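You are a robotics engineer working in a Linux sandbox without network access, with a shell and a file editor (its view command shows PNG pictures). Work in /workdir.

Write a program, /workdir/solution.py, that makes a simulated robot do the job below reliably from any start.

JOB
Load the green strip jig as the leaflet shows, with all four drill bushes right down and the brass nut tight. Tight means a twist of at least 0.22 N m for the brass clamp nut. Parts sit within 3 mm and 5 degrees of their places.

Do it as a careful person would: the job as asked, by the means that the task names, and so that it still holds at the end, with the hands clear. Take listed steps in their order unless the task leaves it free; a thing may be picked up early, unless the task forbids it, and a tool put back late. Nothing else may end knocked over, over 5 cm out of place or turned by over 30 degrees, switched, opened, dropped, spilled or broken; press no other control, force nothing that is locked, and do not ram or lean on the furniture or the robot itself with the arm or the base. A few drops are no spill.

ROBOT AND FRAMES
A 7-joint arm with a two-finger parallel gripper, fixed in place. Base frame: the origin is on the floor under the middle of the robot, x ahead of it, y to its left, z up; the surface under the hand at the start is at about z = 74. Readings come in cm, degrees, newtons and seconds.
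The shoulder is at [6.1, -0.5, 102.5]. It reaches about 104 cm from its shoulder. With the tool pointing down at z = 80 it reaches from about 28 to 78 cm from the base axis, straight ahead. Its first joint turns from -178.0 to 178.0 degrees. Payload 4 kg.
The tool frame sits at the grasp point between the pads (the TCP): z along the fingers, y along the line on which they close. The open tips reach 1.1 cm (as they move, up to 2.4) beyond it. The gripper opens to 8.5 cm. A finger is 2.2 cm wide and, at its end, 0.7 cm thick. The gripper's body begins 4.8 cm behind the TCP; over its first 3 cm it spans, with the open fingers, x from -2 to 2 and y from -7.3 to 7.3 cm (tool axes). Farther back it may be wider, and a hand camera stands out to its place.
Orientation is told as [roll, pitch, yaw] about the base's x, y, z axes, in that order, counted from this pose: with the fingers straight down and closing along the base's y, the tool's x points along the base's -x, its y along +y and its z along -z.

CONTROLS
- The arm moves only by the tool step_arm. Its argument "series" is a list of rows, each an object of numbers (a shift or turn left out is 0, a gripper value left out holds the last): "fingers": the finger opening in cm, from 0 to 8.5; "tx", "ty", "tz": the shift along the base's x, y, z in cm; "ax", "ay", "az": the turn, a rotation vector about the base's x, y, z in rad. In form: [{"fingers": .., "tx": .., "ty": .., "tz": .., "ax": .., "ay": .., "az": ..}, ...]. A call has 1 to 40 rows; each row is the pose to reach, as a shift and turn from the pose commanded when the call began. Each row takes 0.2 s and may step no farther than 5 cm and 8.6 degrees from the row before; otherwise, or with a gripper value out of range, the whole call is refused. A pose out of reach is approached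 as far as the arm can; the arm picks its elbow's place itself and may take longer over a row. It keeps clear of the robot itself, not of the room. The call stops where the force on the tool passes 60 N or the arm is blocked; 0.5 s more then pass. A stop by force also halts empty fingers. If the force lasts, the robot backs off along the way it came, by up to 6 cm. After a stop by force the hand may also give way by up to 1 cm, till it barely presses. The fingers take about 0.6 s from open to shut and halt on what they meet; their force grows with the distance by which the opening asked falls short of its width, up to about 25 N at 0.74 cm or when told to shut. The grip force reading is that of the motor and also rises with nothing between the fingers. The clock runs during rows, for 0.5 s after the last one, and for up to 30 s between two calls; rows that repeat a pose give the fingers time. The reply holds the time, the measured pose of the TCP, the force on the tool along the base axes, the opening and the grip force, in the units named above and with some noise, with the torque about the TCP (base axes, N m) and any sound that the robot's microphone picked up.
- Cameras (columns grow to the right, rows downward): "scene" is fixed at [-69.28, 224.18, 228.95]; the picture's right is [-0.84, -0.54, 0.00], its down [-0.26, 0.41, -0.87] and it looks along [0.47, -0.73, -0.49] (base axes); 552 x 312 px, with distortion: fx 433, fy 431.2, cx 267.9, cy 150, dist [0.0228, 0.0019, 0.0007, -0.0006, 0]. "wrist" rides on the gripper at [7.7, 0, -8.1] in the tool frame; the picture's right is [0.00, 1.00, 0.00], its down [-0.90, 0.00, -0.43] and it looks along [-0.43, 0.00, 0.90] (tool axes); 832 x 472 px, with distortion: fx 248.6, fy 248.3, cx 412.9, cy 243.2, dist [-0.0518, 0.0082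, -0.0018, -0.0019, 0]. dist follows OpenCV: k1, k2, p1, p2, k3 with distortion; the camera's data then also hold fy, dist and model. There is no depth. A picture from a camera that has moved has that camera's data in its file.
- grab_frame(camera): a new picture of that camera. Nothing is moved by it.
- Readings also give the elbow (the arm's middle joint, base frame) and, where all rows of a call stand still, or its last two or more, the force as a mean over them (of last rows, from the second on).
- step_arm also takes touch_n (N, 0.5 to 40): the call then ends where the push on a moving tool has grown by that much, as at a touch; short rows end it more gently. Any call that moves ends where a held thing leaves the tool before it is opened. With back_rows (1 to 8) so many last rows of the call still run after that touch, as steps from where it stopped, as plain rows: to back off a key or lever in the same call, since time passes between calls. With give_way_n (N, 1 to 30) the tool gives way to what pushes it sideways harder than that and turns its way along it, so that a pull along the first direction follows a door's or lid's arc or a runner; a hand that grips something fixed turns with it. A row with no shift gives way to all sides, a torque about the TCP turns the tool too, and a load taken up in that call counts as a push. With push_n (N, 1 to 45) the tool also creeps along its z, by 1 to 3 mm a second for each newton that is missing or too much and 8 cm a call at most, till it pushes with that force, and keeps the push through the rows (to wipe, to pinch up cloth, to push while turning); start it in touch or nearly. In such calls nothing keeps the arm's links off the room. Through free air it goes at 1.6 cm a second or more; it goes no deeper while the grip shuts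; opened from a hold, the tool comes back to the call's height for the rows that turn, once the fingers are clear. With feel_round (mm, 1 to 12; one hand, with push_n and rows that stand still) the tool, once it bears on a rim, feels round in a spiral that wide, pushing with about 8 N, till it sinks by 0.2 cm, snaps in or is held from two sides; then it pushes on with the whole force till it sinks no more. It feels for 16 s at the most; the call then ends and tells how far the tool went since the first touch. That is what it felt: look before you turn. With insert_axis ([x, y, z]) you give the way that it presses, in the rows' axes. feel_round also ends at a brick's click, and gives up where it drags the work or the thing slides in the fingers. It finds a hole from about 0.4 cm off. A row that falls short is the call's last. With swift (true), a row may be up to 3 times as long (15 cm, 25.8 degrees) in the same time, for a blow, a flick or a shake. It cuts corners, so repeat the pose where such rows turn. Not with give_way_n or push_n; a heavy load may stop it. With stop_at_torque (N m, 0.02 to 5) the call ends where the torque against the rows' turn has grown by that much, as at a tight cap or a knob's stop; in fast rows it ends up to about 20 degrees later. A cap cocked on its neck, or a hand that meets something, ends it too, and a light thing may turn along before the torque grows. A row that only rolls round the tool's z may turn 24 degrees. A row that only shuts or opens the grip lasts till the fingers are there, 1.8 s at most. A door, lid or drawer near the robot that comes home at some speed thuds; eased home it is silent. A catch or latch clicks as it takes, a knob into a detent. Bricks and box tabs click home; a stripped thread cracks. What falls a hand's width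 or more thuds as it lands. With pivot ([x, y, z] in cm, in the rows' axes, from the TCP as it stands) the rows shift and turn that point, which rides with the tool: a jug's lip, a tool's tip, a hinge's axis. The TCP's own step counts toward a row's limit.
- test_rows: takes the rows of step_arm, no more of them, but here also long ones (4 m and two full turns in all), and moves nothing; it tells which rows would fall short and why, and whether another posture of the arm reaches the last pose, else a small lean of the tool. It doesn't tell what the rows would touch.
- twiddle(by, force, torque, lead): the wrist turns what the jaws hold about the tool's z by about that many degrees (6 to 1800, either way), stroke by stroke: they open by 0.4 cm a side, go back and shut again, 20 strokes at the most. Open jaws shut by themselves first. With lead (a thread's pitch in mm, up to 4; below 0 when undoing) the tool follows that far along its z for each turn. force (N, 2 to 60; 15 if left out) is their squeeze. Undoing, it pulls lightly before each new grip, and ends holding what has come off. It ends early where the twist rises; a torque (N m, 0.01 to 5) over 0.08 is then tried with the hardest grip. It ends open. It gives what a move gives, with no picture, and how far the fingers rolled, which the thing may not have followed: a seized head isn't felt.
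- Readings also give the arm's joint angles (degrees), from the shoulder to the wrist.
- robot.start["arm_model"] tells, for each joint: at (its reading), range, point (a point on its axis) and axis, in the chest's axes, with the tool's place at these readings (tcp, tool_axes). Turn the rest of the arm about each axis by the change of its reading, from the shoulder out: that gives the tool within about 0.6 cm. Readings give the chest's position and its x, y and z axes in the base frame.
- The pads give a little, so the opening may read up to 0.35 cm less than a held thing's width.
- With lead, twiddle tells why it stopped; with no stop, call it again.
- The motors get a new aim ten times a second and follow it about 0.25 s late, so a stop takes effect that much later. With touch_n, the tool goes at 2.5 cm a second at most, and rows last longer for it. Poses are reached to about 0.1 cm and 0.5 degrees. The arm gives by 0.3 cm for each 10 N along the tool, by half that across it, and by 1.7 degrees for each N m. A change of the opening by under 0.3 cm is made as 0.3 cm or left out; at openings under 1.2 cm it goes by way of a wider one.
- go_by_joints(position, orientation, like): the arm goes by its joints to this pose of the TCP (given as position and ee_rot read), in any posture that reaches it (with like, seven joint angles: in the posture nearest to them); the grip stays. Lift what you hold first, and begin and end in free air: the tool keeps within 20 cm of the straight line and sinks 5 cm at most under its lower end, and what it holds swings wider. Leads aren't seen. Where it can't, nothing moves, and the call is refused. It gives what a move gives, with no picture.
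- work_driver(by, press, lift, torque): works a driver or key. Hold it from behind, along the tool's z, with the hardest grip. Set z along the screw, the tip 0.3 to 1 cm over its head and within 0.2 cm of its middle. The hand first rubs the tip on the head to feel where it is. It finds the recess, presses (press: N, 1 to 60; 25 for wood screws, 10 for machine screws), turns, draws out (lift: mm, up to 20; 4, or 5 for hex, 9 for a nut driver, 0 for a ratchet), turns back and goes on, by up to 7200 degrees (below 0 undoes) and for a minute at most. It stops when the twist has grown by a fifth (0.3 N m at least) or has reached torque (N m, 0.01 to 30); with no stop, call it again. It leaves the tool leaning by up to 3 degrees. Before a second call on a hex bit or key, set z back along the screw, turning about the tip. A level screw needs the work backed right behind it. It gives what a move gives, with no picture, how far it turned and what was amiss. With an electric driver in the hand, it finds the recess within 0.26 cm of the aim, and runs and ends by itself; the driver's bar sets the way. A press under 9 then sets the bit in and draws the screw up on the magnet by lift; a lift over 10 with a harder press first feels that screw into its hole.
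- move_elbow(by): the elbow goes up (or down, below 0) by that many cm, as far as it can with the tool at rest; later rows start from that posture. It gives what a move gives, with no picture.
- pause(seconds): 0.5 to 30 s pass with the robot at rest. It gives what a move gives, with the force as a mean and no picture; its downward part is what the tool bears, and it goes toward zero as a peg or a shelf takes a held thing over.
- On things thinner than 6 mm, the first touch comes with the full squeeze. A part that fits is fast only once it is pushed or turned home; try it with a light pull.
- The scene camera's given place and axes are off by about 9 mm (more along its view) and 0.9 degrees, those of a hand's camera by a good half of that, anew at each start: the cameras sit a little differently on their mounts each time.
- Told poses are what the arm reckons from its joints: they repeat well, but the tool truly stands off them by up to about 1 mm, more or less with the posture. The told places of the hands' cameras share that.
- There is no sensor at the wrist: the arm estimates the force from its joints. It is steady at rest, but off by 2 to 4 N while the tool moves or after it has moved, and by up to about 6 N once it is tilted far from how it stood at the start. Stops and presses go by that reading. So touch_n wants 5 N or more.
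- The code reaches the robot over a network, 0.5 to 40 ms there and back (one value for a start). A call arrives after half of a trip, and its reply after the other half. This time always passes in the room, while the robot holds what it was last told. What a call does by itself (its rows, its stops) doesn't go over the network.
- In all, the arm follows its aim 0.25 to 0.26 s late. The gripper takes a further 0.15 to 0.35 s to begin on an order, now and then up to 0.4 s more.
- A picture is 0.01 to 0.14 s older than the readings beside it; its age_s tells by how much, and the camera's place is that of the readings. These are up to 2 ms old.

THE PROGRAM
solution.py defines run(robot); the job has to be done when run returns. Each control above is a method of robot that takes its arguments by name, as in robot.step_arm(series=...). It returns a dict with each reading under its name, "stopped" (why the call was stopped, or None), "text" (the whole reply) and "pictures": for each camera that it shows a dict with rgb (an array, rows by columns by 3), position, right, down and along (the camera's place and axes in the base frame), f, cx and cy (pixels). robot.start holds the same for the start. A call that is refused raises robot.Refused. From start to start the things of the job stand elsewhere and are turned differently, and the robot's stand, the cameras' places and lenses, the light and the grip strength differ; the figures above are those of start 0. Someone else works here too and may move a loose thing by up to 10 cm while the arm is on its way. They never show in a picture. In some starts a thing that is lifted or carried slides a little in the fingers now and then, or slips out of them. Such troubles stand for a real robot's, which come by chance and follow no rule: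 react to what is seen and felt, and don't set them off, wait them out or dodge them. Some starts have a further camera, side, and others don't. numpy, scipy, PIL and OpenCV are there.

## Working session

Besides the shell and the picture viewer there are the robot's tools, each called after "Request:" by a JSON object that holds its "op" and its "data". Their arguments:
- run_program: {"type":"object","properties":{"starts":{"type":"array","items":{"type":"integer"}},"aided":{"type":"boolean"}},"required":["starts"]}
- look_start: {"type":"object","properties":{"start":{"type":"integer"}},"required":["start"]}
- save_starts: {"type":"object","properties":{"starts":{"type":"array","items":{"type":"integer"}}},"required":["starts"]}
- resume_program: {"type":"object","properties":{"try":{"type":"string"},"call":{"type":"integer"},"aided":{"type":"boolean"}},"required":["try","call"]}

Start 0 reads:
time: 0.0
position: [48.58, 24.26, 103.49]
ee_rot: [0.0, 0.1, 0.0]
wrist_force: [0.0, 0.0, 0.0]
ft_torque: [0.0, 0.0, 0.0]
grip_width: 8.51
grip_force: 0.1
joint angles: [15.9, 27.5, -22.6, 74.8, 10.3, 79.8, 142.0]
elbow: [24.59, 4.69, 139.92]
chest position: [-0.0, 0.0, 102.47]
chest axes: [[1.0, -0.0004, 0.0], [0.0004, 1.0, 0.0], [0.0, 0.0, 1.0]]
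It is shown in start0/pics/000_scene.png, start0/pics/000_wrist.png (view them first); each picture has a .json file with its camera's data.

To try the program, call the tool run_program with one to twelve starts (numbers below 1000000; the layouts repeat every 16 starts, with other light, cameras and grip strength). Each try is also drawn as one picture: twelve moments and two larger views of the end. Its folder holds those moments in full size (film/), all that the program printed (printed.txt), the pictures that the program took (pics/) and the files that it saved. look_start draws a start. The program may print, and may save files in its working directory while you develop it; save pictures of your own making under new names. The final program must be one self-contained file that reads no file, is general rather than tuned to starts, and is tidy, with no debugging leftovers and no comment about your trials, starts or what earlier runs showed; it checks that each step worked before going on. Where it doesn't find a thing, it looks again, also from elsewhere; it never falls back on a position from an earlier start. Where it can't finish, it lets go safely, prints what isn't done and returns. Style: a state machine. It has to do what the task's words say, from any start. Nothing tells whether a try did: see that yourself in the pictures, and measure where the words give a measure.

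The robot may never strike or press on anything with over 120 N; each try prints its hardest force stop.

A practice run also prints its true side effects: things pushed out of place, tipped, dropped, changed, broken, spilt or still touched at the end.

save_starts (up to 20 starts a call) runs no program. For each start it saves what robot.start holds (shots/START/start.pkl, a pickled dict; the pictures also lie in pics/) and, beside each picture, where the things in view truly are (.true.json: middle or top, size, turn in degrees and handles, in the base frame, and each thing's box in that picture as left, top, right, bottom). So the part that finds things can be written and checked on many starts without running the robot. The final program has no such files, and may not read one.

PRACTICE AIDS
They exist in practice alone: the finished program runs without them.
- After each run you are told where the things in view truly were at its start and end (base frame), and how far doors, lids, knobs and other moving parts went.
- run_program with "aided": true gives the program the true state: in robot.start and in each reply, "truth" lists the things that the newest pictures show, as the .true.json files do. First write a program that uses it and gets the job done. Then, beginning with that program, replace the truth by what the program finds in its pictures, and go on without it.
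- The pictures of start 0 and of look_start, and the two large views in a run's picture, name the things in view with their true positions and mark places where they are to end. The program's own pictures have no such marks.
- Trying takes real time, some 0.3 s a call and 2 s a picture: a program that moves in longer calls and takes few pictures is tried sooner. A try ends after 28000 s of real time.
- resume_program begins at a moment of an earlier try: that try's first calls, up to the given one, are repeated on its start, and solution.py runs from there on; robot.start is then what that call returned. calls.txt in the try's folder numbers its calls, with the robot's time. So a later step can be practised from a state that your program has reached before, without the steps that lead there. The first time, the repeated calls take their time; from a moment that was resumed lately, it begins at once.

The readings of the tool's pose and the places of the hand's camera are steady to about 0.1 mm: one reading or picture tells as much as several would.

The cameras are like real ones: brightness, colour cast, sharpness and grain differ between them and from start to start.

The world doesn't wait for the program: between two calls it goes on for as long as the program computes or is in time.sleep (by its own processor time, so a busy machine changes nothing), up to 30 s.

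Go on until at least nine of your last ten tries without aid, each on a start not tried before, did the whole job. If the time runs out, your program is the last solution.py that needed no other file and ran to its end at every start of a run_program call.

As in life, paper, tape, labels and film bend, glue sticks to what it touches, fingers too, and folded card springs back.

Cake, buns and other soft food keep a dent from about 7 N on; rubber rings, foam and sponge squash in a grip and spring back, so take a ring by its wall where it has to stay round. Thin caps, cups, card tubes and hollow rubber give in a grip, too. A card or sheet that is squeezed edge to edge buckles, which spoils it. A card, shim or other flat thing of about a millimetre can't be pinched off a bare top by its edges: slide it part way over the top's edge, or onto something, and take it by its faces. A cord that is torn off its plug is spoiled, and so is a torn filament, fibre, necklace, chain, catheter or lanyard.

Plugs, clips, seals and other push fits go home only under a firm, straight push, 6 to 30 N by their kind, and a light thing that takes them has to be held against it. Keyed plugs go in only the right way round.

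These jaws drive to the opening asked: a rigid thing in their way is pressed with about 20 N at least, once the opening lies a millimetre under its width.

```bash
cd /workdir && ls -laR . | head -50 && cat start0/pics/*.json
```

```text
.:
total 16
drwxr-xr-x  4 agent agent 4096 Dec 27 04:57 .
drwxr-xr-x 22 root  root  4096 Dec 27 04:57 ..
drwxr-xr-x  2 agent agent 4096 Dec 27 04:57 pics
drwxr-xr-x  3 agent agent 4096 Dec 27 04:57 start0

./pics:
total 8
drwxr-xr-x 2 agent agent 4096 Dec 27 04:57 .
drwxr-xr-x 4 agent agent 4096 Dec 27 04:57 ..

./start0:
total 12
drwxr-xr-x 3 agent agent 4096 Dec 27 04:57 .
drwxr-xr-x 4 agent agent 4096 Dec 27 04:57 ..
drwxr-xr-x 2 agent agent 4096 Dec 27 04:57 pics

./start0/pics:
total 764
drwxr-xr-x 2 agent agent   4096 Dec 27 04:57 .
drwxr-xr-x 3 agent agent   4096 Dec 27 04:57 ..
-rw-r--r-- 1 agent agent    274 Jan  1  1970 000_scene.json
-rw-r--r-- 1 agent agent 257164 Jan  1  1970 000_scene.png
-rw-r--r-- 1 agent agent    273 Jan  1  1970 000_wrist.json
-rw-r--r-- 1 agent agent 506788 Jan  1  1970 000_wrist.png
{"position": [-69.28, 224.18, 228.95], "right": [-0.8405, -0.5418, 0.0], "down": [-0.2643, 0.41, -0.8729], "along": [0.473, -0.7337, -0.4878], "f": 433.0, "cx": 267.9, "cy": 150.0, "fy": 431.2, "dist": [0.0228, 0.0019, 0.0007, -0.0006, 0], "model": "radial", "age_s": 0.041}{"position": [40.81, 24.28, 111.66], "right": [-0.0008, 1.0, 0.0004], "down": [0.9031, 0.0005, 0.4294], "along": [0.4294, 0.0007, -0.9031], "f": 248.6, "cx": 412.9, "cy": 243.2, "fy": 248.3, "dist": [-0.0518, 0.0082, -0.0018, -0.0019, 0], "model": "radial", "age_s": 0.041}
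```

View /workdir/start0/pics/000_scene.png

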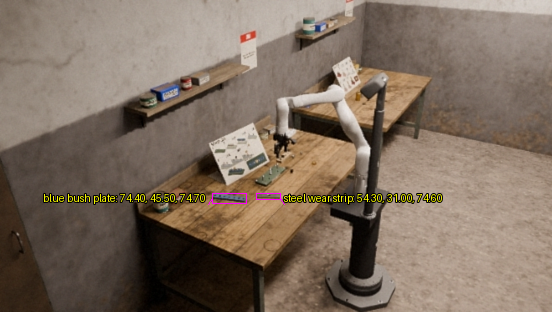

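View /workdir/start0/pics/000_wrist.png

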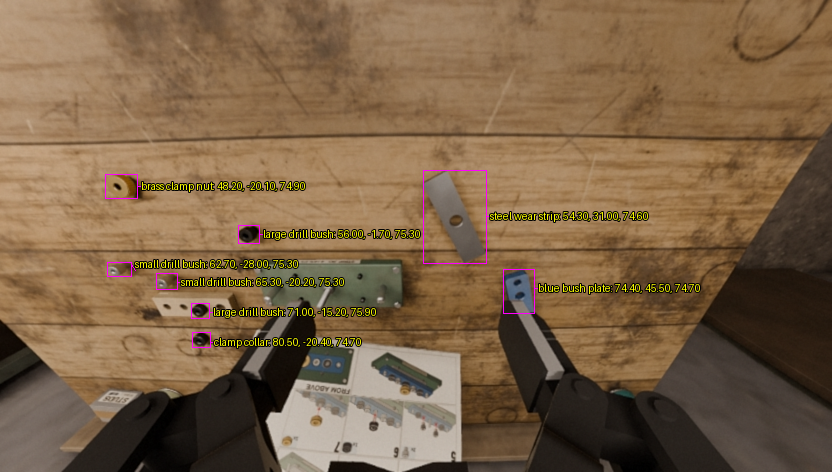

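Request:
{"op": "save_starts", "data": {"starts": [0,1,2,3,4,5,6,7,8,9,10,11,12,13,14,15]}}

```text
shots/0: start.pkl, pics/000_scene.true.json, pics/000_wrist.true.json
shots/1: start.pkl, pics/000_scene.true.json, pics/000_wrist.true.json
shots/2: start.pkl, pics/000_scene.true.json, pics/000_wrist.true.json
shots/3: start.pkl, pics/000_scene.true.json, pics/000_wrist.true.json
shots/4: start.pkl, pics/000_scene.true.json, pics/000_wrist.true.json
shots/5: start.pkl, pics/000_scene.true.json, pics/000_wrist.true.json
shots/6: start.pkl, pics/000_scene.true.json, pics/000_wrist.true.json
shots/7: start.pkl, pics/000_scene.true.json, pics/000_wrist.true.json
shots/8: start.pkl, pics/000_scene.true.json, pics/000_wrist.true.json
shots/9: start.pkl, pics/000_scene.true.json, pics/000_wrist.true.json
shots/10: start.pkl, pics/000_scene.true.json, pics/000_wrist.true.json, pics/000_side.true.json
shots/11: start.pkl, pics/000_scene.true.json, pics/000_wrist.true.json
shots/12: start.pkl, pics/000_scene.true.json, pics/000_wrist.true.json
shots/13: start.pkl, pics/000_scene.true.json, pics/000_wrist.true.json
shots/14: start.pkl, pics/000_scene.true.json, pics/000_wrist.true.json
shots/15: start.pkl, pics/000_scene.true.json, pics/000_wrist.true.json, pics/000_side.true.json
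```

```bash
cd /workdir && nproc && free -g && python3 -c "
import sys, numpy, scipy, cv2, PIL
print(sys.version, numpy.__version__, scipy.__version__, cv2.__version__, PIL.__version__)"; pip list 2>/dev/null
```

```text
2
               total        used        free      shared  buff/cache   available
Mem:               3           0           3           0           0           3
Swap:              0           0           0
3.13.15 (main, Aug  5 2026, 12:25:43) [GCC 15.3.0] 2.3.5 1.16.1 4.12.0 12.3.0
```

```bash
cd /workdir && ls -R shots/0 shots/10 && cat shots/0/pics/*.true.json && python3 -c "
import pickle
d=pickle.load(open('shots/0/start.pkl','rb'))
for k,v in d.items():
    if k=='pictures':
        for c,p in v.items():
            print(c,{a:(b.shape if a=='rgb' else b) for a,b in p.items()})
    else: print(k,repr(v))
"; python3 -c "
import pkgutil
print([m.name for m in pkgutil.iter_modules() if not m.name.startswith('_')])"; which gcc g++ cc
```

```text
shots/0:
pics
start.pkl

shots/0/pics:
000_scene.json
000_scene.png
000_scene.true.json
000_wrist.json
000_wrist.png
000_wrist.true.json

shots/10:
pics
start.pkl

shots/10/pics:
000_scene.json
000_scene.png
000_scene.true.json
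000_side.json
000_side.png
000_side.true.json
000_wrist.json
000_wrist.png
000_wrist.true.json
{"time_s": 0.0, "things": [{"name": "steel wear strip", "centre": [54.3, 31.0, 74.6], "size": [15.0, 4.0, 1.2], "yaw": 28.0, "tilt": 0, "foot_top_z": [74.0, 75.2], "box": [256, 193, 280, 199]}, {"name": "blue bush plate", "centre": [74.4, 45.5, 74.7], "size": [21.2, 4.0, 1.4], "yaw": 19.0, "tilt": 0, "foot_top_z": [74.0, 75.4], "box": [212, 193, 246, 203]}, {"name": "large drill bush", "centre": [56.0, -1.7, 75.3], "size": [2.4, 2.4, 2.6], "yaw": -137.0, "tilt": 0, "foot_top_z": [74.0, 76.6]}, {"name": "large drill bush", "centre": [71.0, -15.2, 75.9], "size": [2.4, 2.4, 2.6], "yaw": -90.0, "tilt": 0, "foot_top_z": [74.6, 77.2]}, {"name": "small drill bush", "centre": [65.3, -20.2, 75.3], "size": [2.0, 2.0, 2.6], "yaw": -15.0, "tilt": 0, "foot_top_z": [74.0, 76.6]}, {"name": "small drill bush", "centre": [62.7, -28.0, 75.3], "size": [2.0, 2.0, 2.6], "yaw": 170.0, "tilt": 0, "foot_top_z": [74.0, 76.6]}, {"name": "clamp collar", "centre": [80.5, -20.4, 74.7], "size": [2.8, 2.8, 1.4], "yaw": 169.0, "tilt": 0, "foot_top_z": [74.0, 75.4]}, {"name": "brass clamp nut", "centre": [48.2, -20.1, 74.9], "size": [3.4, 3.4, 1.8], "yaw": 122.0, "tilt": 0, "foot_top_z": [74.0, 75.8]}]}{"time_s": 0.0, "things": [{"name": "steel wear strip", "centre": [54.3, 31.0, 74.6], "size": [15.0, 4.0, 1.2], "yaw": 28.0, "tilt": 0, "foot_top_z": [74.0, 75.2], "box": [423, 170, 486, 263]}, {"name": "blue bush plate", "centre": [74.4, 45.5, 74.7], "size": [21.2, 4.0, 1.4], "yaw": 19.0, "tilt": 0, "foot_top_z": [74.0, 75.4], "box": [503, 269, 534, 313]}, {"name": "large drill bush", "centre": [56.0, -1.7, 75.3], "size": [2.4, 2.4, 2.6], "yaw": -137.0, "tilt": 0, "foot_top_z": [74.0, 76.6], "box": [238, 225, 259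, 243]}, {"name": "large drill bush", "centre": [71.0, -15.2, 75.9], "size": [2.4, 2.4, 2.6], "yaw": -90.0, "tilt": 0, "foot_top_z": [74.6, 77.2], "box": [191, 303, 209, 318]}, {"name": "small drill bush", "centre": [65.3, -20.2, 75.3], "size": [2.0, 2.0, 2.6], "yaw": -15.0, "tilt": 0, "foot_top_z": [74.0, 76.6], "box": [156, 273, 177, 289]}, {"name": "small drill bush", "centre": [62.7, -28.0, 75.3], "size": [2.0, 2.0, 2.6], "yaw": 170.0, "tilt": 0, "foot_top_z": [74.0, 76.6], "box": [107, 262, 131, 276]}, {"name": "clamp collar", "centre": [80.5, -20.4, 74.7], "size": [2.8, 2.8, 1.4], "yaw": 169.0, "tilt": 0, "foot_top_z": [74.0, 75.4], "box": [192, 332, 210, 347]}, {"name": "brass clamp nut", "centre": [48.2, -20.1, 74.9], "size": [3.4, 3.4, 1.8], "yaw": 122.0, "tilt": 0, "foot_top_z": [74.0, 75.8], "box": [105, 174, 137, 198]}]}stopped None
text 'time: 0.0\nposition: [48.58, 24.26, 103.49]\nee_rot: [0.0, 0.1, 0.0]\nwrist_force: [0.0, 0.0, 0.0]\nft_torque: [0.0, 0.0, 0.0]\ngrip_width: 8.51\ngrip_force: 0.1\njoint angles: [15.9, 27.5, -22.6, 74.8, 10.3, 79.8, 142.0]\nelbow: [24.59, 4.69, 139.92]\nchest position: [-0.0, 0.0, 102.47]\nchest axes: [[1.0, -0.0004, 0.0], [0.0004, 1.0, 0.0], [0.0, 0.0, 1.0]]'
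time 0.0
position [48.58, 24.26, 103.49]
ee_rot [0.0, 0.1, 0.0]
wrist_force [0.0, 0.0, 0.0]
ft_torque [0.0, 0.0, 0.0]
grip_width 8.51
grip_force 0.1
joint angles [15.9, 27.5, -22.6, 74.8, 10.3, 79.8, 142.0]
elbow [24.59, 4.69, 139.92]
chest position [-0.0, 0.0, 102.47]
chest axes [[1.0, -0.0004, 0.0], [0.0004, 1.0, 0.0], [0.0, 0.0, 1.0]]
scene {'position': array([-69.28, 224.18, 228.95]), 'right': array([-0.8405, -0.5418,  0.    ]), 'down': array([-0.2643,  0.41  , -0.8729]), 'along': array([ 0.473 , -0.7337, -0.4878]), 'f': 433.0, 'cx': 267.9, 'cy': 150.0, 'fy': 431.2, 'dist': array([ 0.0228,  0.0019,  0.0007, -0.0006,  0.    ]), 'model': 'radial', 'age_s': 0.041, 'rgb': (312, 552, 3)}
wrist {'position': array([ 40.81,  24.28, 111.66]), 'right': array([-8.e-04,  1.e+00,  4.e-04]), 'down': array([9.031e-01, 5.000e-04, 4.294e-01]), 'along': array([ 4.294e-01,  7.000e-04, -9.031e-01]), 'f': 248.6, 'cx': 412.9, 'cy': 243.2, 'fy': 248.3, 'dist': array([-0.0518,  0.0082, -0.0018, -0.0019,  0.    ]), 'model': 'radial', 'age_s': 0.041, 'rgb': (472, 832, 3)}
arm_model {'at': [15.88, 27.47, -22.59, 74.78, 10.33, 79.8, 142.0], 'range': [[-175.0, 175.0], [-126.0, 126.0], [-175.0, 175.0], [2.0, 145.0], [-175.0, 175.0], [-117.0, 117.0], [-175.0, 175.0]], 'point': [[6.0, 0.0, -12.84], [6.15, -0.52, 0.0], [15.65, 1.52, 18.67], [24.62, 4.69, 37.45], [40.41, 17.82, 33.85], [48.61, 24.26, 31.96], [48.58, 24.27, 15.22]], 'axis': [[0.0, 0.0, 1.0], [-0.2736, 0.9618, 0.0], [-0.4436, -0.1262, -0.8873], [-0.5805, 0.7947, 0.1772], [-0.7753, -0.606, 0.178], [-0.6157, 0.788, 0.0008], [0.0011, -0.0001, 1.0]], 'slides': [False, False, False, False, False, False, False], 'tcp': [48.56, 24.28, 1.01], 'tool_axes': [[-1.0, -0.0001, 0.0012], [-0.0001, 1.0, 0.0001], [-0.0011, 0.0001, -1.0]]}
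['cv2', 'robot_link', 'abc', 'antigravity', 'argparse', 'ast', 'asyncio', 'base64', 'bdb', 'bisect', 'bz2', 'cProfile', 'calendar', 'cmd', 'code', 'codecs', 'codeop', 'collections', 'colorsys', 'compileall', 'concurrent', 'configparser', 'contextlib', 'contextvars', 'copy', 'copyreg', 'csv', 'ctypes', 'curses', 'dataclasses', 'datetime', 'dbm', 'decimal', 'difflib', 'dis', 'doctest', 'email', 'encodings', 'ensurepip', 'enum', 'filecmp', 'fileinput', 'fnmatch', 'fractions', 'ftplib', 'functools', 'genericpath', 'getopt', 'getpass', 'gettext', 'glob', 'graphlib', 'gzip', 'hashlib', 'heapq', 'hmac', 'html', 'http', 'idlelib', 'imaplib', 'importlib', 'inspect', 'io', 'ipaddress', 'json', 'keyword', 'linecache', 'locale', 'logging', 'lzma', 'mailbox', 'mimetypes', 'modulefinder', 'multiprocessing', 'netrc', 'ntpath', 'nturl2path', 'numbers', 'opcode', 'operator', 'optparse', 'os', 'pathlib', 'pdb', 'pickle', 'pickletools', 'pkgutil', 'platform', 'plistlib', 'poplib', 'posixpath', 'pprint', 'profile', 'pstats', 'pty', 'py_compile', 'pyclbr', 'pydoc', 'pydoc_data', 'queue', 'quopri', 'random', 're', 'reprlib', 'rlcompleter', 'runpy', 'sched', 'secrets', 'selectors', 'shelve', 'shlex', 'shutil', 'signal', 'site', 'smtplib', 'socket', 'socketserver', 'sqlite3', 'sre_compile', 'sre_constants', 'sre_parse', 'ssl', 'stat', 'statistics', 'string', 'stringprep', 'struct', 'subprocess', 'symtable', 'sysconfig', 'tabnanny', 'tarfile', 'tempfile', 'test', 'textwrap', 'this', 'threading', 'timeit', 'tkinter', 'token', 'tokenize', 'tomllib', 'trace', 'traceback', 'tracemalloc', 'tty', 'turtle', 'turtledemo', 'types', 'typing', 'unittest', 'urllib', 'uuid', 'venv', 'warnings', 'wave', 'weakref', 'webbrowser', 'wsgiref', 'xml', 'xmlrpc', 'zipapp', 'zipfile', 'zipimport', 'zoneinfo', 'array',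 'binascii', 'cmath', 'fcntl', 'grp', 'math', 'mmap', 'pyexpat', 'readline', 'resource', 'select', 'syslog', 'termios', 'unicodedata', 'xxlimited', 'xxlimited_35', 'xxsubtype', 'zlib', 'OpenGL', 'PIL', 'absl', 'etils', 'fsspec', 'glfw', 'importlib_resources', 'mujoco', 'numpy', 'scipy', 'typing_extensions', 'zipp']which: no gcc in (/usr/local/sbin:/usr/local/bin:/usr/sbin:/usr/bin:/sbin:/bin)
which: no g++ in (/usr/local/sbin:/usr/local/bin:/usr/sbin:/usr/bin:/sbin:/bin)
which: no cc in (/usr/local/sbin:/usr/local/bin:/usr/sbin:/usr/bin:/sbin:/bin)
```

```bash
cd /workdir && mkdir -p dev && cat > dev/mont.py <<'E'
import pickle, numpy as np, cv2
for g in range(4):
    ims=[]
    for s in range(g*4,g*4+4):
        d=pickle.load(open(f'shots/{s}/start.pkl','rb'))
        im=d['pictures']['wrist']['rgb'][:,:,::-1].copy()
        w=d['pictures']['wrist']
        print(s,d['position'],d['ee_rot'],im.shape,w['f'],w['cx'],w['cy'],w['dist'],w['position'],d['joint angles'],d['chest position'],d['chest axes'][0])
        im=cv2.resize(im,(832,472))
        cv2.putText(im,str(s),(10,30),0,1,(0,0,255),2)
        ims.append(im)
    cv2.imwrite(f'dev/m{g}.png',np.vstack([np.hstack(ims[:2]),np.hstack(ims[2:])]))
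E
python3 dev/mont.py
python3 - <<'E'
import json,glob
for s in range(16):
    print('---',s)
    seen=set()
    for f in sorted(glob.glob(f'/workdir/shots/{s}/pics/*.true.json')):
        for t in json.load(open(f))['things']:
            k=(t['name'],tuple(t['centre']))
            if k in seen: continue
            seen.add(k)
            print(t['name'],t['centre'],t['size'],t['yaw'],t['tilt'],t['foot_top_z'],[x for x in t if x not in('name','centre','size','yaw','tilt','foot_top_z','box')])
E
```

```text
0 [48.58, 24.26, 103.49] [0.0, 0.1, 0.0] (472, 832, 3) 248.6 412.9 243.2 [-0.0518  0.0082 -0.0018 -0.0019  0.    ] [ 40.81  24.28 111.66] [15.9, 27.5, -22.6, 74.8, 10.3, 79.8, 142.0] [-0.0, 0.0, 102.47] [1.0, -0.0004, 0.0]
1 [40.93, 20.92, 110.94] [0.0, 0.0, -0.1] (472, 832, 3) 248.6 412.9 243.2 [-0.0518  0.0082 -0.0018 -0.0019  0.    ] [ 33.22  21.   119.09] [13.8, 14.3, -22.8, 79.5, 5.5, 87.3, 143.8] [0.0, 0.0, 102.48] [1.0, -0.0004, 0.0]
2 [20.65, 31.45, 110.03] [0.0, 0.0, -0.1] (472, 832, 3) 248.6 412.9 243.2 [-0.0518  0.0082 -0.0018 -0.0019  0.    ] [ 12.96  31.57 118.17] [64.4, 4.7, -0.4, 91.5, 0.0, 83.8, 115.1] [0.01, -0.03, 102.46] [1.0, -0.0004, 0.0]
3 [41.82, 19.1, 108.91] [0.0, 0.0, -0.1] (472, 832, 3) 248.6 412.9 243.2 [-0.0518  0.0082 -0.0018 -0.0019  0.    ] [ 34.09  19.14 117.04] [4.3, 15.5, -31.8, 82.9, 8.2, 83.9, 143.9] [0.01, -0.0, 102.46] [1.0, -0.0004, 0.0]
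4 [45.97, -1.24, 109.27] [0.0, 0.0, 0.0] (472, 832, 3) 248.6 412.9 243.2 [-0.0518  0.0082 -0.0018 -0.0019  0.    ] [ 38.26  -1.21 117.44] [126.0, -42.8, 78.3, 85.8, 42.6, 101.1, 138.2] [-0.01, -0.01, 102.48] [1.0, 0.0, 0.0]
5 [49.4, -22.66, 106.22] [0.0, -0.1, 0.1] (472, 832, 3) 248.6 412.9 243.2 [-0.0518  0.0082 -0.0018 -0.0019  0.    ] [ 41.77 -22.72 114.38] [-7.0, 26.6, 34.7, 72.5, -14.8, 85.2, -139.9] [-0.01, -0.01, 102.49] [1.0, 0.0, 0.0]
6 [43.66, 14.52, 107.32] [0.0, 0.0, 0.0] (472, 832, 3) 248.6 412.9 243.2 [-0.0518  0.0082 -0.0018 -0.0019  0.    ] [ 35.94  14.6  115.46] [-21.7, 23.5, -63.3, 85.3, 21.0, 84.0, 138.2] [0.0, -0.01, 102.48] [1.0, -0.0004, 0.0]
7 [2.6, -37.53, 107.54] [0.0, 0.0, 0.1] (472, 832, 3) 248.6 412.9 243.2 [-0.0518  0.0082 -0.0018 -0.0019  0.    ] [ -5.14 -37.47 115.69] [-95.4, 9.2, 0.0, 90.9, 0.0, 79.8, -84.6] [-0.01, 0.0, 102.46] [1.0, 0.0004, 0.0]
8 [48.28, 20.45, 101.32] [0.0, 0.1, -0.1] (472, 832, 3) 248.6 412.9 243.2 [-0.0518  0.0082 -0.0018 -0.0019  0.    ] [ 40.73  20.54 109.43] [2.0, 28.3, -37.9, 81.7, 17.5, 76.0, 139.1] [0.0, 0.0, 102.48] [1.0, -0.0004, 0.0]
9 [38.77, 24.79, 111.87] [0.1, -0.1, -0.1] (472, 832, 3) 248.6 412.9 243.2 [-0.0518  0.0082 -0.0018 -0.0019  0.    ] [ 30.96  24.85 119.98] [32.6, 13.4, -5.9, 77.8, 1.4, 88.7, 141.6] [0.0, -0.01, 102.48] [1.0, -0.0004, 0.0]
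10 [44.25, -12.64, 106.93] [0.0, -0.1, 0.0] (472, 832, 3) 248.6 412.9 243.2 [-0.0518  0.0082 -0.0018 -0.0019  0.    ] [ 36.6  -12.68 115.07] [0.4, 13.0, 24.3, 88.2, -5.4, 79.9, -155.7] [-0.0, 0.0, 102.47] [1.0, -0.0004, 0.0]
11 [44.44, 10.79, 111.89] [0.1, -0.1, -0.1] (472, 832, 3) 248.6 412.9 243.2 [-0.0518  0.0082 -0.0018 -0.0019  0.    ] [ 36.69  10.73 120.01] [-29.4, 23.9, -69.9, 78.6, 22.4, 92.4, 142.2] [-0.01, -0.01, 102.48] [1.0, -0.0004, 0.0]
12 [46.25, 28.56, 103.79] [0.1, -0.1, -0.1] (472, 832, 3) 248.6 412.9 243.2 [-0.0518  0.0082 -0.0018 -0.0019  0.    ] [ 38.57  28.52 111.93] [28.1, 26.5, -11.7, 74.0, 5.3, 79.8, 140.4] [0.02, 0.01, 102.46] [1.0, -0.0004, 0.0]
13 [21.57, 40.56, 108.23] [0.1, 0.0, 0.0] (472, 832, 3) 248.6 412.9 243.2 [-0.0518  0.0082 -0.0018 -0.0019  0.    ] [ 13.91  40.49 116.37] [75.6, 16.7, 9.5, 80.0, -2.8, 83.5, 113.8] [-0.01, -0.0, 102.47] [1.0, -0.0004, 0.0]
14 [38.77, 24.72, 111.81] [0.0, 0.0, 0.0] (472, 832, 3) 248.6 412.9 243.2 [-0.0518  0.0082 -0.0018 -0.0019  0.    ] [ 31.    24.77 119.94] [32.4, 13.4, -5.9, 77.9, 1.4, 88.7, 141.8] [0.0, -0.0, 102.49] [1.0, -0.0004, 0.0]
15 [46.4, 23.76, 110.93] [0.0, 0.0, -0.1] (472, 832, 3) 248.6 412.9 243.2 [-0.0518  0.0082 -0.0018 -0.0019  0.    ] [ 38.75  23.82 119.08] [16.4, 23.3, -23.0, 67.4, 8.9, 91.0, 142.4] [0.02, 0.01, 102.49] [1.0, -0.0004, 0.0]
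--- 0
steel wear strip [54.3, 31.0, 74.6] [15.0, 4.0, 1.2] 28.0 0 [74.0, 75.2] []
blue bush plate [74.4, 45.5, 74.7] [21.2, 4.0, 1.4] 19.0 0 [74.0, 75.4] []
large drill bush [56.0, -1.7, 75.3] [2.4, 2.4, 2.6] -137.0 0 [74.0, 76.6] []
large drill bush [71.0, -15.2, 75.9] [2.4, 2.4, 2.6] -90.0 0 [74.6, 77.2] []
small drill bush [65.3, -20.2, 75.3] [2.0, 2.0, 2.6] -15.0 0 [74.0, 76.6] []
small drill bush [62.7, -28.0, 75.3] [2.0, 2.0, 2.6] 170.0 0 [74.0, 76.6] []
clamp collar [80.5, -20.4, 74.7] [2.8, 2.8, 1.4] 169.0 0 [74.0, 75.4] []
brass clamp nut [48.2, -20.1, 74.9] [3.4, 3.4, 1.8] 122.0 0 [74.0, 75.8] []
--- 1
steel wear strip [56.5, 15.7, 74.6] [15.0, 4.0, 1.2] -88.0 0 [74.0, 75.2] []
blue bush plate [65.2, 37.9, 74.7] [21.2, 4.0, 1.4] 147.0 0 [74.0, 75.4] []
large drill bush [58.7, -5.3, 75.3] [2.4, 2.4, 2.6] -67.0 0 [74.0, 76.6] []
large drill bush [59.5, -12.4, 75.3] [2.4, 2.4, 2.6] -156.0 0 [74.0, 76.6] []
small drill bush [74.8, -17.6, 75.9] [2.0, 2.0, 2.6] -90.0 0 [74.6, 77.2] []
small drill bush [62.4, -30.5, 75.3] [2.0, 2.0, 2.6] 172.0 0 [74.0, 76.6] []
clamp collar [77.5, -3.7, 74.7] [2.8, 2.8, 1.4] -151.0 0 [74.0, 75.4] []
brass clamp nut [60.3, -21.3, 74.9] [3.4, 3.4, 1.8] -20.0 0 [74.0, 75.8] []
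--- 2
steel wear strip [41.8, 29.3, 74.6] [15.0, 4.0, 1.2] 164.0 0 [74.0, 75.2] []
blue bush plate [57.0, 57.5, 74.7] [21.2, 4.0, 1.4] -29.0 0 [74.0, 75.4] []
large drill bush [72.8, 7.4, 75.3] [2.4, 2.4, 2.6] 135.0 0 [74.0, 76.6] []
large drill bush [58.4, -9.6, 75.3] [2.4, 2.4, 2.6] -62.0 0 [74.0, 76.6] []
small drill bush [66.4, -6.5, 75.9] [2.0, 2.0, 2.6] 115.0 0 [74.6, 77.2] []
small drill bush [75.9, -7.5, 75.3] [2.0, 2.0, 2.6] 74.0 0 [74.0, 76.6] []
clamp collar [72.4, 12.3, 74.7] [2.8, 2.8, 1.4] 174.0 0 [74.0, 75.4] []
brass clamp nut [52.9, -3.2, 74.9] [3.4, 3.4, 1.8] 116.0 0 [74.0, 75.8] []
--- 3
steel wear strip [48.6, 39.8, 74.6] [15.0, 4.0, 1.2] 116.0 0 [74.0, 75.2] []
blue bush plate [69.0, 51.5, 74.7] [21.2, 4.0, 1.4] 112.0 0 [74.0, 75.4] []
large drill bush [73.8, 3.5, 75.9] [2.4, 2.4, 2.6] -83.0 0 [74.6, 77.2] []
large drill bush [74.2, -0.1, 75.9] [2.4, 2.4, 2.6] -83.0 0 [74.6, 77.2] []
small drill bush [67.8, -10.5, 75.3] [2.0, 2.0, 2.6] 83.0 0 [74.0, 76.6] []
clamp collar [60.1, -0.1, 74.7] [2.8, 2.8, 1.4] -171.0 0 [74.0, 75.4] []
brass clamp nut [51.7, -9.6, 74.9] [3.4, 3.4, 1.8] -29.0 0 [74.0, 75.8] []
--- 4
steel wear strip [45.9, 28.9, 74.6] [15.0, 4.0, 1.2] 27.0 0 [74.0, 75.2] []
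blue bush plate [65.6, 30.9, 74.7] [21.2, 4.0, 1.4] -152.0 0 [74.0, 75.4] []
large drill bush [74.2, 1.2, 75.3] [2.4, 2.4, 2.6] 75.0 0 [74.0, 76.6] []
large drill bush [73.7, -6.2, 75.3] [2.4, 2.4, 2.6] 34.0 0 [74.0, 76.6] []
small drill bush [75.2, -23.0, 75.3] [2.0, 2.0, 2.6] -31.0 0 [74.0, 76.6] []
small drill bush [59.3, -25.8, 75.3] [2.0, 2.0, 2.6] -177.0 0 [74.0, 76.6] []
clamp collar [50.5, 7.3, 74.7] [2.8, 2.8, 1.4] 82.0 0 [74.0, 75.4] []
brass clamp nut [41.0, -16.6, 74.9] [3.4, 3.4, 1.8] -15.0 0 [74.0, 75.8] []
drill bush block [66.0, -22.0, 74.9] [15.0, 4.4, 1.9] -90.0 0 [74.0, 75.9] []
--- 5
steel wear strip [53.6, 17.6, 74.6] [15.0, 4.0, 1.2] 160.0 0 [74.0, 75.2] []
blue bush plate [79.8, 29.2, 74.7] [21.2, 4.0, 1.4] 60.0 0 [74.0, 75.4] []
large drill bush [59.7, -5.6, 75.3] [2.4, 2.4, 2.6] 73.0 0 [74.0, 76.6] []
large drill bush [83.6, -8.0, 75.9] [2.4, 2.4, 2.6] -113.0 0 [74.6, 77.2] []
small drill bush [72.0, -13.7, 75.3] [2.0, 2.0, 2.6] 153.0 0 [74.0, 76.6] []
small drill bush [85.2, -17.4, 75.0] [2.0, 2.0, 2.6] -113.0 90 [73.7, 76.2] []
clamp collar [54.6, -6.4, 74.7] [2.8, 2.8, 1.4] 84.0 0 [74.0, 75.4] []
brass clamp nut [54.3, -25.0, 74.9] [3.4, 3.4, 1.8] 107.0 0 [74.0, 75.8] []
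--- 6
steel wear strip [67.2, 49.2, 74.6] [15.0, 4.0, 1.2] 43.0 0 [74.0, 75.2] []
blue bush plate [54.6, 34.7, 74.7] [21.2, 4.0, 1.4] -157.0 0 [74.0, 75.4] []
large drill bush [56.4, 1.8, 75.3] [2.4, 2.4, 2.6] -162.0 0 [74.0, 76.6] []
large drill bush [62.1, -11.0, 75.3] [2.4, 2.4, 2.6] -30.0 0 [74.0, 76.6] []
small drill bush [72.3, -14.5, 75.9] [2.0, 2.0, 2.6] -90.0 0 [74.6, 77.2] []
small drill bush [78.0, -15.1, 75.3] [2.0, 2.0, 2.6] 83.0 0 [74.0, 76.6] []
clamp collar [75.2, -1.4, 74.7] [2.8, 2.8, 1.4] 132.0 0 [74.0, 75.4] []
brass clamp nut [56.0, -13.2, 74.9] [3.4, 3.4, 1.8] 38.0 0 [74.0, 75.8] []
--- 7
steel wear strip [49.3, -50.5, 74.6] [15.0, 4.0, 1.2] 6.0 0 [74.0, 75.2] []
blue bush plate [66.3, -60.4, 74.7] [21.2, 4.0, 1.4] -172.0 0 [74.0, 75.4] []
large drill bush [10.1, -66.2, 75.9] [2.4, 2.4, 2.6] -179.0 0 [74.6, 77.2] []
large drill bush [17.0, -74.0, 75.3] [2.4, 2.4, 2.6] 22.0 0 [74.0, 76.6] []
small drill bush [7.4, -60.1, 75.3] [2.0, 2.0, 2.6] -122.0 0 [74.0, 76.6] []
small drill bush [4.3, -54.6, 75.3] [2.0, 2.0, 2.6] 19.0 0 [74.0, 76.6] []
clamp collar [19.7, -54.5, 74.7] [2.8, 2.8, 1.4] -146.0 0 [74.0, 75.4] []
brass clamp nut [4.7, -38.7, 74.9] [3.4, 3.4, 1.8] 30.0 0 [74.0, 75.8] []
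drill bush block [4.7, -66.4, 74.9] [15.0, 4.4, 1.9] -179.0 0 [74.0, 75.9] []
--- 8
steel wear strip [45.7, 41.8, 74.6] [15.0, 4.0, 1.2] 160.0 0 [74.0, 75.2] []
blue bush plate [71.1, 31.5, 74.7] [21.2, 4.0, 1.4] -109.0 0 [74.0, 75.4] []
large drill bush [68.7, 6.0, 75.3] [2.4, 2.4, 2.6] 102.0 0 [74.0, 76.6] []
large drill bush [67.2, -8.2, 75.9] [2.4, 2.4, 2.6] -93.0 0 [74.6, 77.2] []
small drill bush [63.3, -3.4, 74.9] [2.0, 2.0, 2.6] 91.0 72 [73.3, 76.5] []
small drill bush [78.6, -11.3, 75.3] [2.0, 2.0, 2.6] -99.0 0 [74.0, 76.6] []
clamp collar [57.8, -7.3, 74.7] [2.8, 2.8, 1.4] 70.0 0 [74.0, 75.4] []
brass clamp nut [49.2, -10.0, 74.9] [3.4, 3.4, 1.8] 116.0 0 [74.0, 75.8] []
drill bush block [67.1, -10.0, 74.9] [15.0, 4.4, 1.9] -93.0 0 [74.0, 75.9] []
--- 9
steel wear strip [46.2, 1.4, 74.6] [15.0, 4.0, 1.2] 67.0 0 [74.0, 75.2] []
blue bush plate [62.6, 41.7, 74.7] [21.2, 4.0, 1.4] -75.0 0 [74.0, 75.4] []
large drill bush [69.4, -8.3, 75.3] [2.4, 2.4, 2.6] -52.0 0 [74.0, 76.6] []
large drill bush [53.2, -13.8, 75.3] [2.4, 2.4, 2.6] -129.0 0 [74.0, 76.6] []
small drill bush [62.7, -11.7, 75.3] [2.0, 2.0, 2.6] 130.0 0 [74.0, 76.6] []
small drill bush [58.5, -16.9, 75.3] [2.0, 2.0, 2.6] 93.0 0 [74.0, 76.6] []
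clamp collar [69.2, 7.6, 74.7] [2.8, 2.8, 1.4] 18.0 0 [74.0, 75.4] []
brass clamp nut [49.9, -25.4, 74.9] [3.4, 3.4, 1.8] 155.0 0 [74.0, 75.8] []
--- 10
steel wear strip [57.0, 32.0, 74.6] [15.0, 4.0, 1.2] 63.0 0 [74.0, 75.2] []
blue bush plate [70.6, 7.3, 74.7] [21.2, 4.0, 1.4] 72.0 0 [74.0, 75.4] []
large drill bush [76.5, -8.2, 75.3] [2.4, 2.4, 2.6] 106.0 0 [74.0, 76.6] []
large drill bush [56.9, -15.9, 75.3] [2.4, 2.4, 2.6] -111.0 0 [74.0, 76.6] []
small drill bush [65.5, -17.5, 75.9] [2.0, 2.0, 2.6] -86.0 0 [74.6, 77.2] []
small drill bush [60.8, -31.7, 75.3] [2.0, 2.0, 2.6] -168.0 0 [74.0, 76.6] []
clamp collar [50.0, 10.0, 74.7] [2.8, 2.8, 1.4] -163.0 0 [74.0, 75.4] []
brass clamp nut [57.9, -8.1, 74.9] [3.4, 3.4, 1.8] -92.0 0 [74.0, 75.8] []
drill bush block [65.4, -15.5, 74.9] [15.0, 4.4, 1.9] -86.0 0 [74.0, 75.9] []
--- 11
steel wear strip [56.4, 52.6, 74.6] [15.0, 4.0, 1.2] -70.0 0 [74.0, 75.2] []
blue bush plate [49.6, 27.8, 74.7] [21.2, 4.0, 1.4] 100.0 0 [74.0, 75.4] []
large drill bush [58.9, 3.4, 75.3] [2.4, 2.4, 2.6] -143.0 0 [74.0, 76.6] []
large drill bush [70.0, -5.9, 75.3] [2.4, 2.4, 2.6] 99.0 0 [74.0, 76.6] []
small drill bush [76.3, -3.9, 74.9] [2.0, 2.0, 2.6] -67.0 72 [73.3, 76.5] []
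small drill bush [60.7, -2.4, 75.3] [2.0, 2.0, 2.6] 135.0 0 [74.0, 76.6] []
clamp collar [47.6, 12.1, 74.7] [2.8, 2.8, 1.4] -85.0 0 [74.0, 75.4] []
brass clamp nut [43.5, -8.0, 74.9] [3.4, 3.4, 1.8] -40.0 0 [74.0, 75.8] []
--- 12
steel wear strip [55.7, 43.9, 74.6] [15.0, 4.0, 1.2] -7.0 0 [74.0, 75.2] []
blue bush plate [71.8, 36.8, 74.7] [21.2, 4.0, 1.4] -89.0 0 [74.0, 75.4] []
large drill bush [60.1, 6.4, 75.3] [2.4, 2.4, 2.6] 100.0 0 [74.0, 76.6] []
large drill bush [70.2, 8.0, 75.9] [2.4, 2.4, 2.6] -107.0 0 [74.6, 77.2] []
small drill bush [73.9, -6.1, 75.3] [2.0, 2.0, 2.6] -71.0 0 [74.0, 76.6] []
small drill bush [57.4, -12.4, 75.3] [2.0, 2.0, 2.6] 16.0 0 [74.0, 76.6] []
clamp collar [71.3, -11.6, 74.7] [2.8, 2.8, 1.4] -8.0 0 [74.0, 75.4] []
brass clamp nut [48.4, -9.8, 74.9] [3.4, 3.4, 1.8] 174.0 0 [74.0, 75.8] []
drill bush block [69.6, 6.3, 74.9] [15.0, 4.4, 1.9] -107.0 0 [74.0, 75.9] []
--- 13
steel wear strip [39.1, 37.7, 74.6] [15.0, 4.0, 1.2] 101.0 0 [74.0, 75.2] []
blue bush plate [62.4, 64.9, 74.7] [21.2, 4.0, 1.4] -153.0 0 [74.0, 75.4] []
large drill bush [71.9, 20.0, 75.3] [2.4, 2.4, 2.6] -16.0 0 [74.0, 76.6] []
large drill bush [65.2, 9.3, 75.3] [2.4, 2.4, 2.6] -51.0 0 [74.0, 76.6] []
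small drill bush [56.7, 7.6, 75.9] [2.0, 2.0, 2.6] -93.0 0 [74.6, 77.2] []
small drill bush [74.8, -1.6, 75.3] [2.0, 2.0, 2.6] -177.0 0 [74.0, 76.6] []
clamp collar [39.0, 23.9, 74.7] [2.8, 2.8, 1.4] -99.0 0 [74.0, 75.4] []
brass clamp nut [58.8, -6.6, 74.9] [3.4, 3.4, 1.8] -21.0 0 [74.0, 75.8] []
--- 14
steel wear strip [40.0, 22.4, 74.6] [15.0, 4.0, 1.2] 101.0 0 [74.0, 75.2] []
blue bush plate [79.2, 21.5, 74.7] [21.2, 4.0, 1.4] -98.0 0 [74.0, 75.4] []
large drill bush [75.2, -0.9, 75.3] [2.4, 2.4, 2.6] 52.0 0 [74.0, 76.6] []
large drill bush [59.2, -6.4, 75.9] [2.4, 2.4, 2.6] -115.0 0 [74.6, 77.2] []
small drill bush [70.7, -20.3, 75.3] [2.0, 2.0, 2.6] 142.0 0 [74.0, 76.6] []
small drill bush [84.2, -10.4, 75.3] [2.0, 2.0, 2.6] -157.0 0 [74.0, 76.6] []
clamp collar [79.0, 6.2, 74.7] [2.8, 2.8, 1.4] 86.0 0 [74.0, 75.4] []
brass clamp nut [58.0, -21.2, 74.9] [3.4, 3.4, 1.8] -149.0 0 [74.0, 75.8] []
--- 15
steel wear strip [56.1, 40.5, 74.6] [15.0, 4.0, 1.2] 5.0 0 [74.0, 75.2] []
blue bush plate [41.1, 18.9, 74.7] [21.2, 4.0, 1.4] -42.0 0 [74.0, 75.4] []
large drill bush [72.2, 3.2, 75.3] [2.4, 2.4, 2.6] 22.0 0 [74.0, 76.6] []
large drill bush [71.3, -8.2, 75.9] [2.4, 2.4, 2.6] -83.0 0 [74.6, 77.2] []
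small drill bush [53.1, -10.7, 75.3] [2.0, 2.0, 2.6] 105.0 0 [74.0, 76.6] []
small drill bush [64.6, -24.4, 75.3] [2.0, 2.0, 2.6] 106.0 0 [74.0, 76.6] []
clamp collar [51.6, -1.6, 74.7] [2.8, 2.8, 1.4] -12.0 0 [74.0, 75.4] []
brass clamp nut [47.8, -27.8, 74.9] [3.4, 3.4, 1.8] 20.0 0 [74.0, 75.8] []
```

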